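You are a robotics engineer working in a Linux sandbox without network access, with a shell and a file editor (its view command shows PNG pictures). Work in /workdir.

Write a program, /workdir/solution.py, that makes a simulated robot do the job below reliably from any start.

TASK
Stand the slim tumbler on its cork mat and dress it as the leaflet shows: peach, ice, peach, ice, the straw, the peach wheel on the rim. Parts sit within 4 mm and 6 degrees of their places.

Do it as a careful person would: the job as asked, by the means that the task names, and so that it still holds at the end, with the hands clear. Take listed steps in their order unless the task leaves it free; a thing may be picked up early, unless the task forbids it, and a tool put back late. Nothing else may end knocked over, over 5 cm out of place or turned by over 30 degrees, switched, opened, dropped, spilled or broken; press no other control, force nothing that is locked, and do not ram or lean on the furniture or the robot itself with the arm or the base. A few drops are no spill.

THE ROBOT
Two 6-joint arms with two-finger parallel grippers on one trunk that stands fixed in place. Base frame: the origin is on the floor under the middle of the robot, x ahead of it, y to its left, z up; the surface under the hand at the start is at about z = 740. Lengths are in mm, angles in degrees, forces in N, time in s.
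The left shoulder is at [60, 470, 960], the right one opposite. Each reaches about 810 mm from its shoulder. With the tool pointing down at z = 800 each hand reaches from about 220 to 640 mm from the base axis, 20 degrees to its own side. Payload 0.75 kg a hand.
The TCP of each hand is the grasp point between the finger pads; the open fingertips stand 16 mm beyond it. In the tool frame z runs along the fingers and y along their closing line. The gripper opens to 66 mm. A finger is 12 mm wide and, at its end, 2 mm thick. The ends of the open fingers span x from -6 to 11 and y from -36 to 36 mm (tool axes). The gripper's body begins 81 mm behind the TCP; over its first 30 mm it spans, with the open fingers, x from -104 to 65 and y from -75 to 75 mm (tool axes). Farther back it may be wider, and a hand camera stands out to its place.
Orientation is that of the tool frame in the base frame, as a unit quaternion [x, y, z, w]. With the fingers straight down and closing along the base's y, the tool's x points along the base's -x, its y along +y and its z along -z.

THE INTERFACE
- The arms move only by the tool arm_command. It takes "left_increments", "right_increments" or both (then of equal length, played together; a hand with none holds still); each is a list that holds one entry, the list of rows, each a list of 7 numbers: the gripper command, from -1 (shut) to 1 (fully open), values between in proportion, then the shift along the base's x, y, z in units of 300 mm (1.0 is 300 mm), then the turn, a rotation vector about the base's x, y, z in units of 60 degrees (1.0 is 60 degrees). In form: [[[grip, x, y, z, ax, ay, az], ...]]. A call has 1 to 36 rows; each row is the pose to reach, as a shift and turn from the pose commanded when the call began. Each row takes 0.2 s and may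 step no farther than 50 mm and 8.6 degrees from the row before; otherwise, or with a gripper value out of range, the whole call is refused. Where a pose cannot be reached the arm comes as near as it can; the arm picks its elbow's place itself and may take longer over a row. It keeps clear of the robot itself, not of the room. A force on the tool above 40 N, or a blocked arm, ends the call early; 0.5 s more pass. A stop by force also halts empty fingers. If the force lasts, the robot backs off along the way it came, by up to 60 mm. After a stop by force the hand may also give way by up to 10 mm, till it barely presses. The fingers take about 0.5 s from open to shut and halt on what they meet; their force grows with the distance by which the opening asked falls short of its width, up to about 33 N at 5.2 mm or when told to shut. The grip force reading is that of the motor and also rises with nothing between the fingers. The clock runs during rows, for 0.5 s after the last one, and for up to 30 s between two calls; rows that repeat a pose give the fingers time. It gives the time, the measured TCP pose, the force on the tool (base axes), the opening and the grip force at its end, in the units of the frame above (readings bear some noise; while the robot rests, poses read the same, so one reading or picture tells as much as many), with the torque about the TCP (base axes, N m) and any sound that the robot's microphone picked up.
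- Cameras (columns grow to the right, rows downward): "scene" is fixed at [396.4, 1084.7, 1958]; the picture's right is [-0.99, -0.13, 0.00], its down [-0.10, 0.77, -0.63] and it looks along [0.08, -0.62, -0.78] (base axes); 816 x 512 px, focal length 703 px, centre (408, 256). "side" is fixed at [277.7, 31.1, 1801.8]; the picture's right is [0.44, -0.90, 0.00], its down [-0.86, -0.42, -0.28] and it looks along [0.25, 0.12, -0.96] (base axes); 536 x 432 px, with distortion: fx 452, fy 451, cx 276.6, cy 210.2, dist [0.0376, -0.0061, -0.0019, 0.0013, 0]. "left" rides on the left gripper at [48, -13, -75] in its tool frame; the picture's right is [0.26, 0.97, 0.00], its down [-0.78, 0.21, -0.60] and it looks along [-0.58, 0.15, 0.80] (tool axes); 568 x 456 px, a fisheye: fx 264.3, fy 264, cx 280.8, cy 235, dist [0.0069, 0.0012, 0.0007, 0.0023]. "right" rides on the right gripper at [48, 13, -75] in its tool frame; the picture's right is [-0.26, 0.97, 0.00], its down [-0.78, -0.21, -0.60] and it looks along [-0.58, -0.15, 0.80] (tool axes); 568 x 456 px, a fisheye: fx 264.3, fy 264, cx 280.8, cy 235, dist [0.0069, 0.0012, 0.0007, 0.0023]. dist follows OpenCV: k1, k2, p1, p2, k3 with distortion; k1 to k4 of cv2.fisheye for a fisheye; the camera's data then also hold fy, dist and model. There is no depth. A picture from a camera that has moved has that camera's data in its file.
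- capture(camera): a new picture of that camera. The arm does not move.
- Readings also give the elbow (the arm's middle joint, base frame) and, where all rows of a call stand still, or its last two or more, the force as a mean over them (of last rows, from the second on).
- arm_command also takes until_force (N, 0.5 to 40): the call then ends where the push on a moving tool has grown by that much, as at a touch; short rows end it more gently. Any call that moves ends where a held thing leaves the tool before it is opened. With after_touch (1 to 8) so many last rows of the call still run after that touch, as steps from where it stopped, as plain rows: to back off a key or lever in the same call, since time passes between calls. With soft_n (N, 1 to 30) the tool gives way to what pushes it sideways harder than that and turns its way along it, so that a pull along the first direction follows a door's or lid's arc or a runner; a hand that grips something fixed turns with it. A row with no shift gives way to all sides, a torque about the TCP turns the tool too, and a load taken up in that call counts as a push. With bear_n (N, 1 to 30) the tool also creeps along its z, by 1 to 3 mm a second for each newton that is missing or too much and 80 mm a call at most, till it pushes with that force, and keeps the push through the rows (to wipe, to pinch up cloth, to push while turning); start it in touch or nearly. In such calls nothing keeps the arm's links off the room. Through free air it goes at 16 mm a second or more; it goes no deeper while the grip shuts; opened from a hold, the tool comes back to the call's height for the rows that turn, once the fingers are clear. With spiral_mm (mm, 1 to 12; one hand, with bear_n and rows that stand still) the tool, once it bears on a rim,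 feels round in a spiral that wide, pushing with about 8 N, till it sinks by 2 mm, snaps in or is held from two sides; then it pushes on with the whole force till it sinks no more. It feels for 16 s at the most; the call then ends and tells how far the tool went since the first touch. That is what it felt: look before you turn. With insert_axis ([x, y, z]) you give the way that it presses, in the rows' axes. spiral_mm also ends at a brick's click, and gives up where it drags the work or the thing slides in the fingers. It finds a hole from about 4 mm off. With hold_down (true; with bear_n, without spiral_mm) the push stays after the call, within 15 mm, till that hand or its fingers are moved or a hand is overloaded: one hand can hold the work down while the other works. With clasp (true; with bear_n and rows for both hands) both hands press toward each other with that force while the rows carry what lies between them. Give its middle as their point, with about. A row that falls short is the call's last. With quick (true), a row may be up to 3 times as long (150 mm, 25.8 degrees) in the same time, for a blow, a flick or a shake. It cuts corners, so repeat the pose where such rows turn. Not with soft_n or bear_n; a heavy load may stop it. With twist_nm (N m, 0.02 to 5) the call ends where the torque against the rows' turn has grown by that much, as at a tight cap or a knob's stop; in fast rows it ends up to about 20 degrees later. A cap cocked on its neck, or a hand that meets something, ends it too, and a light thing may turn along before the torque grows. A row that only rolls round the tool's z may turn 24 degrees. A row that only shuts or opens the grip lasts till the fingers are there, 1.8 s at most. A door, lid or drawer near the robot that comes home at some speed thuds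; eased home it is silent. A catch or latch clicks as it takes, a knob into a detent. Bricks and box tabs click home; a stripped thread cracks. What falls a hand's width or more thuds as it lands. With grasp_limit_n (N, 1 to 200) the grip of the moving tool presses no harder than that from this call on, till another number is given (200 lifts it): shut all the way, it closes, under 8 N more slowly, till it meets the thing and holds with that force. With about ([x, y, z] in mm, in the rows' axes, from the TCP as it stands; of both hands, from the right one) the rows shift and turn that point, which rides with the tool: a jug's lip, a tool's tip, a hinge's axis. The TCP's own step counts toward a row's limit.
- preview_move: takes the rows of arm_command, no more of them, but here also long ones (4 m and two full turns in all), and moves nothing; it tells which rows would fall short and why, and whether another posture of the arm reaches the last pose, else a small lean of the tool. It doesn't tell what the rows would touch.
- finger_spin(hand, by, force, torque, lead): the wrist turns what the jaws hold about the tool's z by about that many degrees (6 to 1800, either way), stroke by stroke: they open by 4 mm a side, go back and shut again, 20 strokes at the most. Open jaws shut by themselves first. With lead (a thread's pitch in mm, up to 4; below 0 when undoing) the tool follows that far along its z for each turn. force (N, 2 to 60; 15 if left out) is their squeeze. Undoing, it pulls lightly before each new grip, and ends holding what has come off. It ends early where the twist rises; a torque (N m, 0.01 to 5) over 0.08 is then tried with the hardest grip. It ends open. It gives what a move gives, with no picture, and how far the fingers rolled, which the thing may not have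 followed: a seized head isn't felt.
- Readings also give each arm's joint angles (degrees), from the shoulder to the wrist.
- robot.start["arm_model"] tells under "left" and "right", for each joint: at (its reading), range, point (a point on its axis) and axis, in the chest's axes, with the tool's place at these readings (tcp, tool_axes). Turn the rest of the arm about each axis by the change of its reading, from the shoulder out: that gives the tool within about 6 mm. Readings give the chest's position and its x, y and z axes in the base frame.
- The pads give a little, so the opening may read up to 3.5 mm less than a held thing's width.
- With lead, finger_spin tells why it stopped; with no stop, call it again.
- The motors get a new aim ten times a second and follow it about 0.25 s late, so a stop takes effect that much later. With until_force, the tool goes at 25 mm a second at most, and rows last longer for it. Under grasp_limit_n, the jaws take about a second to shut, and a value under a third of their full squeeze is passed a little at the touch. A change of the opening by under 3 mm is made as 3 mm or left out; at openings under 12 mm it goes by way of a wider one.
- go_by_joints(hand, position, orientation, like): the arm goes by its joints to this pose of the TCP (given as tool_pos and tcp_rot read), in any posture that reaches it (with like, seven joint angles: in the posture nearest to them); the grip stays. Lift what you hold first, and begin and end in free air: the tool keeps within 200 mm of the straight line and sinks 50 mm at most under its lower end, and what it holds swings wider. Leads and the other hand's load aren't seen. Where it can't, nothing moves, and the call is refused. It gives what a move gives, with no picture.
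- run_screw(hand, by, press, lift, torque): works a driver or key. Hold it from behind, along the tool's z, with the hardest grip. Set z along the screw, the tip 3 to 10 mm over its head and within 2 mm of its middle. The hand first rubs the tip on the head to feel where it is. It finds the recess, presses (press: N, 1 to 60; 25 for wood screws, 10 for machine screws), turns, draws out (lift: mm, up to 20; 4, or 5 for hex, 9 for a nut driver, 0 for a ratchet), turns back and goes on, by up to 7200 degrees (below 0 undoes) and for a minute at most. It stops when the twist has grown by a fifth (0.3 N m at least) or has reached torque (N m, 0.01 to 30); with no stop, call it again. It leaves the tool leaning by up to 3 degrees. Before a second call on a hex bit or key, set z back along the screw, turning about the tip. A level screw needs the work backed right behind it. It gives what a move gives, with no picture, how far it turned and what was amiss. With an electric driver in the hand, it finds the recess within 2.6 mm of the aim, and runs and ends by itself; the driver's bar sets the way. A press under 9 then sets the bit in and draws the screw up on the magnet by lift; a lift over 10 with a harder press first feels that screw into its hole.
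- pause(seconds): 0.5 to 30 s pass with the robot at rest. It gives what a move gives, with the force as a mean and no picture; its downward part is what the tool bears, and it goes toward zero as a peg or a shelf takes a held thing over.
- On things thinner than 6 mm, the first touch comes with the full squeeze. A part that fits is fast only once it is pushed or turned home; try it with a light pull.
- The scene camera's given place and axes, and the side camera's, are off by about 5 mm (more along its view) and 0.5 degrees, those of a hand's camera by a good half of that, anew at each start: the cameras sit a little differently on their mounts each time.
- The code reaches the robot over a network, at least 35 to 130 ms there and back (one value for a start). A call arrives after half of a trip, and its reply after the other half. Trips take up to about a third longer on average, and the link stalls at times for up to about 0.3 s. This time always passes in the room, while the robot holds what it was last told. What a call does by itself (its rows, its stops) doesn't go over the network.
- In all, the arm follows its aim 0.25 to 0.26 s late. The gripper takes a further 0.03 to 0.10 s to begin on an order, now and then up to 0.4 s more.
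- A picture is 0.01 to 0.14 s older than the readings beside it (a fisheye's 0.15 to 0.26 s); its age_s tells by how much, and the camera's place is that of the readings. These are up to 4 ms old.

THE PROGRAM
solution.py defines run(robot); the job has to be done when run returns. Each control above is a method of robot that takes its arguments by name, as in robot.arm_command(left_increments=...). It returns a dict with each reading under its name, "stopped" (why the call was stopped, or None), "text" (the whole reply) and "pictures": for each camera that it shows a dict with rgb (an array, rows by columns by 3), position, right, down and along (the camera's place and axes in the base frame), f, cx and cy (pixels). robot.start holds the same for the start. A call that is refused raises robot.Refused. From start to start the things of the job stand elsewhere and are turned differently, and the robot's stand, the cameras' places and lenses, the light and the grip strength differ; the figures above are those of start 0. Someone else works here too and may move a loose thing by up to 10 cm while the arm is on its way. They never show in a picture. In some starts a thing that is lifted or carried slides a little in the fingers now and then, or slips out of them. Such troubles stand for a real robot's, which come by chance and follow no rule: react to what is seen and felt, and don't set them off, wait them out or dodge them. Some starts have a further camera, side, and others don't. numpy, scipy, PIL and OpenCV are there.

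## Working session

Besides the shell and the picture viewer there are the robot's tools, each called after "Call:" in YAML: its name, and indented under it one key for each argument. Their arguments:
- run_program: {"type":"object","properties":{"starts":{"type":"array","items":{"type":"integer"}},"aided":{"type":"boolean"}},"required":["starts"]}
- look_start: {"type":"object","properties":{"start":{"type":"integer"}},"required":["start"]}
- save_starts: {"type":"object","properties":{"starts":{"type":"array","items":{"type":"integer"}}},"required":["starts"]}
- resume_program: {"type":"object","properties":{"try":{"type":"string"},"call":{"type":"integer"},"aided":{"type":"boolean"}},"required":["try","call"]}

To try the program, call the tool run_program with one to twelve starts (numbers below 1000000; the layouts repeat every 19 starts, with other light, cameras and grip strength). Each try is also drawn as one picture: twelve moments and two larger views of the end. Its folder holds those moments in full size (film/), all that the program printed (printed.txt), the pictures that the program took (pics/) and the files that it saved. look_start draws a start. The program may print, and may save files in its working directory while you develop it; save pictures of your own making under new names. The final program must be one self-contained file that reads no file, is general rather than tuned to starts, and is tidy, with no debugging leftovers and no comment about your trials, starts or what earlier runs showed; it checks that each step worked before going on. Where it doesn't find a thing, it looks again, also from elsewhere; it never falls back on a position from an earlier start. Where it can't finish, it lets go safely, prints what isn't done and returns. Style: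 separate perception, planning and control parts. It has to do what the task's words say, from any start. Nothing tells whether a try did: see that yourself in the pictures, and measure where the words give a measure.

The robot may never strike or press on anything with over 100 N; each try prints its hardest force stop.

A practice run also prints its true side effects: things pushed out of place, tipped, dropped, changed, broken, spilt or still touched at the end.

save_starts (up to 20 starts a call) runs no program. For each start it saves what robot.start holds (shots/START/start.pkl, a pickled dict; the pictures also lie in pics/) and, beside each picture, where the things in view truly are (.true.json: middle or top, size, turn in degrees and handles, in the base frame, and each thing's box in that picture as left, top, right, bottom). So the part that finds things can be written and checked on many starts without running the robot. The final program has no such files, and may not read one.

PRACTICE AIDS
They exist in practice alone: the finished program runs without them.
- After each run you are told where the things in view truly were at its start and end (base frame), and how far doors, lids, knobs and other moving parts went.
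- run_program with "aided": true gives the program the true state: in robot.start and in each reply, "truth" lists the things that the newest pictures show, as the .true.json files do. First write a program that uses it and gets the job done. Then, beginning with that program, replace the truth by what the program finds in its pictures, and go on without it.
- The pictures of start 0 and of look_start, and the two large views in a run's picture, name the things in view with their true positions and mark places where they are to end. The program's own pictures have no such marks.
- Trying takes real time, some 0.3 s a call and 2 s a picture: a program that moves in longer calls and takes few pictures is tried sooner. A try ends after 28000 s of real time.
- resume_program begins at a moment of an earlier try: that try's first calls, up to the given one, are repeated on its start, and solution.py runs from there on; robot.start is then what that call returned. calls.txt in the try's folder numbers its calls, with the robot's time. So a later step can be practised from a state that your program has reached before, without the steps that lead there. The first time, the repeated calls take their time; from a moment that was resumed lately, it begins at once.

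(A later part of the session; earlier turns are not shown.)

Call:
run_program:
  starts: [50,51,52,53,54,55,56,57,58,59]

```text
start 50: the program ran to its end; ended at 506 s after 405 calls; force stops 0; side effects: none; picture: runs/071_start50/film.png
truly, at the start (base frame, mm): rimmed cork mat middle [584.0, 279.0, 745.0], turned -128.0 degrees; slim sugared tumbler middle [686.0, 398.0, 820.0], turned -130.0 degrees; peach piece middle [391.0, 105.0, 764.0], turned -99.0 degrees; ice block middle [719.0, 579.0, 760.0], turned -120.0 degrees; peach piece middle [422.0, 45.0, 764.0], turned -119.0 degrees; ice block middle [682.0, 532.0, 760.0], turned -134.0 degrees; peach wheel middle [378.0, -3.0, 786.0], turned -111.0 degrees; striped straw middle [597.0, -68.0, 841.0], turned -66.0 degrees; garnish board middle [395.0, 44.0, 761.0], turned -111.0 degrees; wooden straw stand middle [594.0, -68.0, 765.0], turned -66.0 degrees
truly, at the end (base frame, mm): rimmed cork mat middle [584.0, 279.0, 745.0], turned -128.0 degrees; slim sugared tumbler middle [583.0, 280.0, 825.0], turned -144.0 degrees; peach piece middle [579.0, 285.0, 831.0], turned -107.0 degrees; ice block middle [590.0, 280.0, 803.0], turned 168.0 degrees; peach piece middle [583.0, 285.0, 773.0], turned -9.0 degrees; ice block middle [578.0, 284.0, 862.0], turned 150.0 degrees; peach wheel middle [574.0, 306.0, 909.0], turned -70.0 degrees; striped straw middle [591.0, 259.0, 854.0], turned -17.0 degrees; peach cube middle [349.0, -549.0, 753.0], turned -105.0 degrees; cocktail cherry middle [396.0, -561.0, 753.0], turned -78.0 degrees; square fruit dish middle [366.0, -579.0, 746.0], turned -105.0 degrees; peach cube middle [383.0, -609.0, 753.0], turned -87.0 degrees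; wooden straw stand middle [595.0, -68.0, 765.0], turned -66.0 degrees; steel ice pan middle [703.0, 555.0, 746.0], turned -128.0 degrees

start 51: the program ran to its end; ended at 508 s after 415 calls; force stops 0; side effects: none; picture: runs/071_start51/film.png
truly, at the start (base frame, mm): rimmed cork mat middle [545.0, 230.0, 745.0], turned -102.0 degrees; slim sugared tumbler middle [651.0, 373.0, 820.0], turned -78.0 degrees; peach piece middle [421.0, 115.0, 764.0], turned -111.0 degrees; ice block middle [672.0, 588.0, 760.0], turned -81.0 degrees; peach piece middle [438.0, 50.0, 764.0], turned -131.0 degrees; ice block middle [672.0, 529.0, 760.0], turned -95.0 degrees; peach wheel middle [384.0, 13.0, 786.0], turned -123.0 degrees; striped straw middle [499.0, -150.0, 841.0], turned -106.0 degrees; garnish board middle [412.0, 55.0, 761.0], turned -123.0 degrees; wooden straw stand middle [497.0, -148.0, 765.0], turned -106.0 degrees
truly, at the end (base frame, mm): rimmed cork mat middle [545.0, 230.0, 745.0], turned -102.0 degrees; slim sugared tumbler middle [545.0, 229.0, 825.0], turned -95.0 degrees; peach piece middle [552.0, 226.0, 833.0], turned -114.0 degrees; ice block middle [550.0, 231.0, 864.0], turned -115.0 degrees; peach piece middle [544.0, 222.0, 773.0], turned 157.0 degrees; ice block middle [551.0, 225.0, 802.0], turned -120.0 degrees; peach wheel middle [571.0, 219.0, 909.0], turned -21.0 degrees; striped straw middle [527.0, 237.0, 854.0], turned -27.0 degrees; wooden straw stand middle [498.0, -148.0, 765.0], turned -106.0 degrees; peach cube middle [349.0, -549.0, 753.0], turned -105.0 degrees; cocktail cherry middle [396.0, -561.0, 753.0], turned -78.0 degrees; square fruit dish middle [366.0, -579.0, 746.0],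 turned -105.0 degrees; peach cube middle [383.0, -609.0, 753.0], turned -87.0 degrees; steel ice pan middle [674.0, 560.0, 746.0], turned -89.0 degrees

start 52: the program ran to its end; ended at 534 s after 429 calls; force stops 0; side effects: none; picture: runs/071_start52/film.png
truly, at the start (base frame, mm): rimmed cork mat middle [592.0, 264.0, 745.0], turned -87.0 degrees; slim sugared tumbler middle [541.0, 417.0, 820.0], turned -96.0 degrees; peach piece middle [425.0, 105.0, 764.0], turned -127.0 degrees; ice block middle [592.0, 606.0, 760.0], turned -116.0 degrees; peach piece middle [425.0, 38.0, 764.0], turned -147.0 degrees; ice block middle [559.0, 556.0, 760.0], turned -130.0 degrees; peach wheel middle [363.0, 17.0, 786.0], turned -139.0 degrees; striped straw middle [525.0, -192.0, 841.0], turned -84.0 degrees; garnish board middle [401.0, 50.0, 761.0], turned -139.0 degrees; wooden straw stand middle [523.0, -190.0, 765.0], turned -84.0 degrees
truly, at the end (base frame, mm): rimmed cork mat middle [592.0, 264.0, 745.0], turned -87.0 degrees; slim sugared tumbler middle [591.0, 263.0, 825.0], turned -111.0 degrees; peach piece middle [586.0, 269.0, 832.0], turned -139.0 degrees; ice block middle [593.0, 261.0, 803.0], turned 138.0 degrees; peach piece middle [587.0, 259.0, 773.0], turned -39.0 degrees; ice block middle [590.0, 269.0, 863.0], turned 152.0 degrees; peach wheel middle [570.0, 280.0, 909.0], turned -38.0 degrees; striped straw middle [609.0, 249.0, 854.0], turned 14.0 degrees; wooden straw stand middle [523.0, -190.0, 765.0], turned -84.0 degrees; peach cube middle [349.0, -549.0, 753.0], turned -105.0 degrees; steel ice pan middle [578.0, 581.0, 746.0], turned -124.0 degrees; cocktail cherry middle [396.0, -561.0, 753.0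], turned -78.0 degrees; square fruit dish middle [366.0, -579.0, 746.0], turned -105.0 degrees; peach cube middle [383.0, -609.0, 753.0], turned -87.0 degrees
Trying again, as the glass is not in the middle of its mat.

start 53: the program ran to its end; ended at 532 s after 411 calls; force stops 0; side effects: none; picture: runs/071_start53/film.png
truly, at the start (base frame, mm): rimmed cork mat middle [584.0, 268.0, 745.0], turned -120.0 degrees; slim sugared tumbler middle [531.0, 385.0, 820.0], turned -138.0 degrees; peach piece middle [423.0, 118.0, 764.0], turned -90.0 degrees; ice block middle [657.0, 535.0, 760.0], turned -133.0 degrees; peach piece middle [462.0, 64.0, 764.0], turned -110.0 degrees; ice block middle [610.0, 499.0, 760.0], turned -147.0 degrees; peach wheel middle [425.0, 10.0, 786.0], turned -102.0 degrees; striped straw middle [475.0, -150.0, 841.0], turned -138.0 degrees; garnish board middle [435.0, 59.0, 761.0], turned -102.0 degrees; wooden straw stand middle [474.0, -148.0, 765.0], turned -138.0 degrees; steel ice pan middle [636.0, 516.0, 746.0], turned -141.0 degrees
truly, at the end (base frame, mm): rimmed cork mat middle [584.0, 268.0, 745.0], turned -120.0 degrees; slim sugared tumbler middle [583.0, 266.0, 825.0], turned -149.0 degrees; peach piece middle [578.0, 264.0, 832.0], turned -116.0 degrees; ice block middle [577.0, 268.0, 863.0], turned 153.0 degrees; peach piece middle [579.0, 269.0, 773.0], turned -86.0 degrees; ice block middle [586.0, 264.0, 803.0], turned -143.0 degrees; peach wheel middle [557.0, 260.0, 909.0], turned 14.0 degrees; striped straw middle [605.0, 274.0, 854.0], turned 0.0 degrees; wooden straw stand middle [474.0, -148.0, 765.0], turned -137.0 degrees; peach cube middle [349.0, -548.0, 753.0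], turned -105.0 degrees; cocktail cherry middle [396.0, -561.0, 753.0], turned -78.0 degrees; steel ice pan middle [636.0, 516.0, 746.0], turned -141.0 degrees; square fruit dish middle [366.0, -579.0, 746.0], turned -105.0 degrees; peach cube middle [384.0, -609.0, 753.0], turned -87.0 degrees

start 54: the program ran to its end; ended at 466 s after 387 calls; force stops 0; side effects: none; picture: runs/071_start54/film.png
truly, at the start (base frame, mm): rimmed cork mat middle [563.0, 256.0, 745.0], turned -78.0 degrees; slim sugared tumbler middle [533.0, 424.0, 820.0], turned -75.0 degrees; peach piece middle [352.0, 108.0, 764.0], turned -56.0 degrees; ice block middle [624.0, 615.0, 760.0], turned -75.0 degrees; peach piece middle [415.0, 85.0, 764.0], turned -76.0 degrees; ice block middle [631.0, 556.0, 760.0], turned -89.0 degrees; peach wheel middle [415.0, 20.0, 786.0], turned -68.0 degrees; striped straw middle [513.0, -105.0, 841.0], turned -88.0 degrees; garnish board middle [396.0, 67.0, 761.0], turned -68.0 degrees; wooden straw stand middle [511.0, -103.0, 765.0], turned -88.0 degrees
truly, at the end (base frame, mm): rimmed cork mat middle [563.0, 256.0, 745.0], turned -78.0 degrees; slim sugared tumbler middle [564.0, 256.0, 825.0], turned -91.0 degrees; peach piece middle [558.0, 259.0, 832.0], turned -116.0 degrees; ice block middle [558.0, 259.0, 863.0], turned -118.0 degrees; peach piece middle [560.0, 259.0, 773.0], turned -94.0 degrees; ice block middle [567.0, 255.0, 803.0], turned -56.0 degrees; peach wheel middle [538.0, 265.0, 909.0], turned -19.0 degrees; striped straw middle [585.0, 249.0, 854.0], turned 12.0 degrees; peach cube middle [349.0, -548.0, 753.0], turned -105.0 degrees; cocktail cherry middle [396.0, -561.0, 753.0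], turned -78.0 degrees; wooden straw stand middle [510.0, -103.0, 765.0], turned -88.0 degrees; square fruit dish middle [366.0, -579.0, 746.0], turned -105.0 degrees; steel ice pan middle [629.0, 587.0, 746.0], turned -83.0 degrees; peach cube middle [384.0, -609.0, 753.0], turned -87.0 degrees

start 55: the program ran to its end; ended at 631 s after 556 calls; force stops 0; side effects: none; picture: runs/071_start55/film.png
truly, at the start (base frame, mm): rimmed cork mat middle [592.0, 258.0, 745.0], turned -116.0 degrees; slim sugared tumbler middle [490.0, 399.0, 820.0], turned -140.0 degrees; peach piece middle [500.0, 116.0, 764.0], turned -129.0 degrees; ice block middle [514.0, 605.0, 760.0], turned -83.0 degrees; peach piece middle [496.0, 49.0, 764.0], turned -149.0 degrees; ice block middle [512.0, 545.0, 760.0], turned -97.0 degrees; peach wheel middle [434.0, 31.0, 786.0], turned -141.0 degrees; striped straw middle [562.0, -190.0, 841.0], turned -134.0 degrees; garnish board middle [473.0, 62.0, 761.0], turned -141.0 degrees; steel ice pan middle [515.0, 576.0, 746.0], turned -91.0 degrees; wooden straw stand middle [561.0, -188.0, 765.0], turned -134.0 degrees
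truly, at the end (base frame, mm): rimmed cork mat middle [592.0, 258.0, 745.0], turned -116.0 degrees; slim sugared tumbler middle [592.0, 258.0, 825.0], turned -156.0 degrees; peach piece middle [595.0, 260.0, 773.0], turned 94.0 degrees; ice block middle [586.0, 262.0, 861.0], turned 147.0 degrees; peach piece middle [586.0, 255.0, 830.0], turned 130.0 degrees; ice block middle [592.0, 252.0, 801.0], turned 167.0 degrees; peach wheel middle [564.0, 259.0, 909.0], turned 179.0 degrees; striped straw middle [614.0, 258.0, 854.0], turned -21.0 degrees; steel ice pan middle [515.0, 576.0, 746.0], turned -91.0 degrees; wooden straw stand middle [561.0, -188.0, 765.0], turned -134.0 degrees; peach cube middle [349.0, -549.0, 753.0], turned -105.0 degrees; cocktail cherry middle [396.0, -561.0, 753.0], turned -78.0 degrees; square fruit dish middle [366.0, -579.0, 746.0], turned -105.0 degrees; peach cube middle [383.0, -609.0, 753.0], turned -87.0 degrees

start 56: the program ran to its end; ended at 634 s after 498 calls; force stops 0; side effects: none; picture: runs/071_start56/film.png
truly, at the start (base frame, mm): rimmed cork mat middle [580.0, 237.0, 745.0], turned -85.0 degrees; slim sugared tumbler middle [715.0, 357.0, 820.0], turned -101.0 degrees; peach piece middle [406.0, 132.0, 764.0], turned -76.0 degrees; ice block middle [571.0, 639.0, 760.0], turned -93.0 degrees; peach piece middle [458.0, 89.0, 764.0], turned -96.0 degrees; ice block middle [559.0, 580.0, 760.0], turned -107.0 degrees; peach wheel middle [435.0, 28.0, 786.0], turned -88.0 degrees; striped straw middle [494.0, -111.0, 841.0], turned -79.0 degrees; garnish board middle [434.0, 78.0, 761.0], turned -88.0 degrees; wooden straw stand middle [491.0, -110.0, 765.0], turned -79.0 degrees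; steel ice pan middle [567.0, 610.0, 746.0], turned -101.0 degrees
truly, at the end (base frame, mm): rimmed cork mat middle [580.0, 237.0, 745.0], turned -85.0 degrees; slim sugared tumbler middle [579.0, 236.0, 825.0], turned -115.0 degrees; peach piece middle [573.0, 240.0, 831.0], turned -36.0 degrees; ice block middle [574.0, 238.0, 862.0], turned -106.0 degrees; peach piece middle [582.0, 233.0, 773.0], turned -30.0 degrees; ice block middle [586.0, 237.0, 803.0], turned -176.0 degrees; peach wheel middle [583.0, 263.0, 909.0], turned -101.0 degrees; striped straw middle [574.0, 217.0, 854.0], turned -76.0 degrees; peach cube middle [349.0, -548.0, 753.0], turned -105.0 degrees; steel ice pan middle [567.0, 610.0, 746.0], turned -101.0 degrees; cocktail cherry middle [396.0, -561.0, 753.0], turned -78.0 degrees; wooden straw stand middle [493.0, -110.0, 765.0], turned -79.0 degrees; square fruit dish middle [366.0, -579.0, 746.0], turned -105.0 degrees; peach cube middle [384.0, -609.0, 753.0], turned -87.0 degrees
Trying again, as the glass is not in the middle of its mat.

start 57: the program ran to its end; ended at 154 s after 114 calls; force stops 0; side effects: none; picture: runs/071_start57/film.png
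truly, at the start (base frame, mm): rimmed cork mat middle [588.0, 239.0, 745.0], turned -75.0 degrees; slim sugared tumbler middle [538.0, 382.0, 820.0], turned -92.0 degrees; peach piece middle [418.0, 125.0, 764.0], turned -91.0 degrees; ice block middle [678.0, 501.0, 760.0], turned -112.0 degrees; peach piece middle [456.0, 69.0, 764.0], turned -111.0 degrees; ice block middle [647.0, 450.0, 760.0], turned -126.0 degrees; peach wheel middle [418.0, 17.0, 786.0], turned -103.0 degrees; striped straw middle [611.0, -86.0, 841.0], turned -90.0 degrees; garnish board middle [430.0, 65.0, 761.0], turned -103.0 degrees; wooden straw stand middle [609.0, -84.0, 765.0], turned -90.0 degrees
truly, at the end (base frame, mm): rimmed cork mat middle [588.0, 239.0, 745.0], turned -75.0 degrees; slim sugared tumbler middle [587.0, 240.0, 825.0], turned -105.0 degrees; peach piece middle [418.0, 125.0, 764.0], turned -91.0 degrees; ice block middle [678.0, 501.0, 760.0], turned -112.0 degrees; peach piece middle [594.0, 240.0, 773.0], turned 91.0 degrees; ice block middle [727.0, 269.0, 755.0], turned -45.0 degrees; peach wheel middle [418.0, 17.0, 786.0], turned -103.0 degrees; striped straw middle [611.0, -86.0, 841.0], turned -90.0 degrees; peach cube middle [349.0, -549.0, 753.0], turned -105.0 degrees; cocktail cherry middle [396.0, -561.0, 753.0], turned -78.0 degrees; square fruit dish middle [366.0, -579.0, 746.0], turned -105.0 degrees; peach cube middle [383.0, -609.0, 753.0], turned -87.0 degrees; steel ice pan middle [665.0, 475.0, 746.0], turned -120.0 degrees; wooden straw stand middle [609.0, -84.0, 765.0], turned -90.0 degrees
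Trying again, as the left arm was stopped: stopped in row 24 (left hand): the held thing left the tool; the commanded pose is now the measured one.
Trying again, as no pose is in reach and clear.
Trying again, as no pose is in reach and clear.
Trying again, as no pose is in reach and clear.
Trying again, as no pose is in reach and clear.
Trying again, as no pose is in reach and clear.
Trying again, as no pose is in reach and clear.
Trying again, as no pose is in reach and clear.
Not done: ice 1, peach 2, ice 2, the straw, the wheel, the last look

start 58: the program ran to its end; ended at 593 s after 474 calls; force stops 0; side effects: none; picture: runs/071_start58/film.png
truly, at the start (base frame, mm): rimmed cork mat middle [581.0, 267.0, 745.0], turned -120.0 degrees; slim sugared tumbler middle [449.0, 379.0, 820.0], turned -112.0 degrees; peach piece middle [429.0, 144.0, 764.0], turned -115.0 degrees; ice block middle [605.0, 595.0, 760.0], turned -78.0 degrees; peach piece middle [442.0, 78.0, 764.0], turned -135.0 degrees; ice block middle [609.0, 536.0, 760.0], turned -92.0 degrees; peach wheel middle [386.0, 45.0, 786.0], turned -127.0 degrees; striped straw middle [571.0, -100.0, 841.0], turned -68.0 degrees; garnish board middle [416.0, 85.0, 761.0], turned -127.0 degrees; steel ice pan middle [609.0, 567.0, 746.0], turned -86.0 degrees; wooden straw stand middle [568.0, -100.0, 765.0], turned -68.0 degrees
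truly, at the end (base frame, mm): rimmed cork mat middle [581.0, 267.0, 745.0], turned -120.0 degrees; slim sugared tumbler middle [580.0, 265.0, 825.0], turned -120.0 degrees; peach piece middle [582.0, 258.0, 832.0], turned -102.0 degrees; ice block middle [578.0, 258.0, 863.0], turned -107.0 degrees; peach piece middle [575.0, 268.0, 773.0], turned -6.0 degrees; ice block middle [580.0, 272.0, 803.0], turned 173.0 degrees; peach wheel middle [553.0, 270.0, 909.0], turned -12.0 degrees; striped straw middle [603.0, 261.0, 854.0], turned 25.0 degrees; peach cube middle [349.0, -548.0, 753.0], turned -105.0 degrees; cocktail cherry middle [396.0, -561.0, 753.0], turned -78.0 degrees; steel ice pan middle [609.0, 567.0, 746.0], turned -86.0 degrees; square fruit dish middle [366.0, -579.0, 746.0], turned -105.0 degrees; peach cube middle [384.0, -609.0, 753.0], turned -87.0 degrees; wooden straw stand middle [567.0, -99.0, 765.0], turned -68.0 degrees
Trying again, as a piece is in the straw's way.

start 59: the program ran to its end; ended at 682 s after 562 calls; force stops 0; side effects: none; picture: runs/071_start59/film.png
truly, at the start (base frame, mm): rimmed cork mat middle [547.0, 239.0, 745.0], turned -102.0 degrees; slim sugared tumbler middle [469.0, 361.0, 820.0], turned -86.0 degrees; peach piece middle [451.0, 75.0, 764.0], turned -128.0 degrees; ice block middle [571.0, 510.0, 760.0], turned -110.0 degrees; peach piece middle [449.0, 8.0, 764.0], turned -148.0 degrees; ice block middle [543.0, 458.0, 760.0], turned -124.0 degrees; peach wheel middle [387.0, -12.0, 786.0], turned -140.0 degrees; striped straw middle [626.0, -135.0, 841.0], turned -140.0 degrees; garnish board middle [425.0, 20.0, 761.0], turned -140.0 degrees; steel ice pan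 middle [559.0, 484.0, 746.0], turned -118.0 degrees
truly, at the end (base frame, mm): rimmed cork mat middle [547.0, 239.0, 745.0], turned -102.0 degrees; slim sugared tumbler middle [548.0, 238.0, 825.0], turned -97.0 degrees; peach piece middle [546.0, 231.0, 832.0], turned -113.0 degrees; ice block middle [543.0, 236.0, 864.0], turned -108.0 degrees; peach piece middle [550.0, 244.0, 773.0], turned -39.0 degrees; ice block middle [551.0, 245.0, 803.0], turned -115.0 degrees; peach wheel middle [524.0, 251.0, 909.0], turned -26.0 degrees; striped straw middle [566.0, 227.0, 854.0], turned -62.0 degrees; steel ice pan middle [559.0, 484.0, 746.0], turned -118.0 degrees; peach cube middle [349.0, -549.0, 753.0], turned -105.0 degrees; cocktail cherry middle [396.0, -561.0, 753.0], turned -78.0 degrees; square fruit dish middle [366.0, -579.0, 746.0], turned -105.0 degrees; peach cube middle [383.0, -609.0, 753.0], turned -87.0 degrees; wooden straw stand middle [627.0, -133.0, 765.0], turned -140.0 degrees
Trying again, as the glass is not in the middle of its mat.
```

```bash
cd /workdir && ls && ls dev && cat dev/ends.json | head -c 1500 && cat dev/endm.py
```

```text
dev
pics
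runs
shots
solution.py
src
start0
tmp
__pycache__
an1.py
an2.py
an3.py
an4.py
an5.py
an6.py
an7.py
an8.py
bak066
build.py
crop.py
dr.py
drops.py
e1.py
e10.py
e2.py
e3.py
e4.py
e5.py
e6.py
e7.py
e70.py
e71.py
e72.py
e73.py
e8.py
e9.py
ed.py
edge.py
endm.py
ends.json
exp1.py
exp2.py
exp3.py
exp4.py
exp5.py
exp5r.py
feas.py
fin.py
final_066.py
final_071.py
fr.py
fr2.py
gaps.py
geo.py
gh.py
go.py
harness.py
ho.py
ice1.py
ice2.py
ice3.py
ice4.py
ices.py
jaw.txt
jumps.py
kin.py
leaf.py
lg.py
lint.py
main.py
montage.py
mot.py
opp.py
pinches.py
plotD.py
replay.py
res.sh
shapes.py
show.py
showlog.py
sm.sh
sth2.py
sthist.py
stub.py
t1.py
t10.py
t11.py
t12.py
t13.py
t14.py
t2.py
t20.py
t21.py
t22.py
t23.py
t3.py
t30.py
t31.py
t32.py
t33.py
t34.py
t35.py
t36.py
t37.py
t38.py
t39.py
t4.py
t40.py
t41.py
t42.py
t43.py
t44.py
t45.py
t46.py
t47.py
t48.py
t49.py
t5.py
t50.py
t6.py
t7.py
t8.py
t9.py
thick.py
topview.py
tr.py
util.py
w1.py
wh.py
x_ask.py
x_creep.py
x_fric.py
x_fric2.py
x_ice.py
x_jaw.py
x_straw.py
x_wedge.py
x_wheel.py
{"38":[[588,239],[590,238],[565,229],21,[609,251]],
"39":[[581,267],[581,267],[574,293],-75,[586,244]],
"40":[[547,239],[547,239],[573,231],-19,[528,246]],
"41":[[563,213],[563,213],[585,197],-36,[547,224]],
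"42":[[574,240],[571,239],[548,223],33,[586,256]],
"43":[[565,268],[564,268],[544,249],42,[575,284]],
"44":[[566,216],[567,215],[553,239],-61,[577,197]],
"45":[[543,217],[544,217],[566,233],36,[527,205]],
"46":[[598,261],[598,261],[623,248],-27,[579,271]],
"47":[[556,233],[557,234],[534,219],34,[566,252]],
"48":[[574,219],[573,219],[547,229],-23,[594,210]],
"49":[[547,252],[549,250],[532,272],-52,[563,233]]}
"""endm.py: straw lean and wheel yaw of unaided tries, from their last top views and the true end positions"""
import sys,glob,json,cv2,numpy as np
from scipy.optimize import minimize
from scipy.ndimage import map_coordinates
sys.path.insert(0,'/workdir/dev'); import final_066 as S
END=json.load(open('/workdir/dev/ends.json'))
tiles=[]
for run in sys.argv[1:]:
  for d in sorted(glob.glob(f'/workdir/runs/{run}_start*')):
    s=d.split('start')[-1]
    if s not in END: continue
    mat,G,W,wy,St=[np.array(x,float) for x in END[s]]
    rim=np.array([*G,905.]); leans=[]
    for f in sorted(glob.glob(d+'/pics/*_left.png'))[-3:]:
        data=json.load(open(f[:-4]+'.json')); data['rgb']=cv2.imread(f)[:,:,::-1]
        P=S.Picture('left',data); P.balance(np.ones(3)); sal=cv2.GaussianBlur(np.minimum(P.channel('salmon'),40),(0,0),1.2)
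        get=lambda im,p:map_coordinates(im,P.pixels(p).reshape(-1,2).T[::-1],order=1)
        ring=S.ring(27.8,0,90)
        score=lambda t:-(get(sal,rim+t+ring).mean()-.5*get(sal,rim+t+ring*1.17).mean()-.25*get(sal,rim+t+ring*.72).mean())
        t=min((np.array([x,y,z],float) for x in range(-24,25,2) for y in range(-24,25,2) for z in(-10,0,10)),key=score)
        t=minimize(score,t,method='Nelder-Mead',options=dict(initial_simplex=t+np.vstack([np.zeros(3),np.eye(3)]))).x
        red=cv2.GaussianBlur(P.rgb[...,0],(0,0),.5); top0=np.array([*St,949.])+t
        hole=lambda o:get(red,top0+o+S.ring(1.2,0,12)).mean()-np.quantile(get(red,top0+o+S.ring(2.7,0,16)),.25)
        o=min((np.array([x,y,0.]) for x in np.arange(-16,16,.5) for y in np.arange(-16,16,.5)),key=hole)
        leans.append(o[:2])
        im=np.ascontiguousarray(data['rgb'][:,:,::-1])
        for pts,c in((rim+t+ring,(0,255,0)),(top0+o+S.ring(3,0,12),(255,0,0))):
            for u in P.pixels(pts): cv2.circle(im,tuple(int(v) for v in u),0,c,-1)
    c=P.pixels((rim+t)[None])[0].astype(int); im=cv2.copyMakeBorder(im,150,150,150,150,0)[c[1]+20:c[1]+280,c[0]+20:c[0]+280].copy()
    cv2.putText(im,s,(4,18),0,.6,(255,255,255),2); tiles.append(im)
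    o=np.median(leans,0); w=W-G; st=St-G
    print(s,'glass %.1f'%np.hypot(*(G-mat)),'straw r %.1f lean %.1f'%(np.hypot(*st),np.degrees(np.hypot(*o)/95)),[round(np.degrees(np.hypot(*l)/95),1) for l in leans],
      'wheel r %.1f yaw %.1f'%(np.hypot(*w),S.wrapped(wy-np.degrees(np.arctan2(w[1],w[0])),180)),'opposite %.0f'%S.wrapped(np.degrees(np.arctan2(w[1],w[0])-np.arctan2(st[1],st[0]))-180))
while len(tiles)%4: tiles.append(tiles[0]*0)
cv2.imwrite('/workdir/tmp/a.png',np.vstack([np.hstack(tiles[i:i+4]) for i in range(0,len(tiles),4)]))
```

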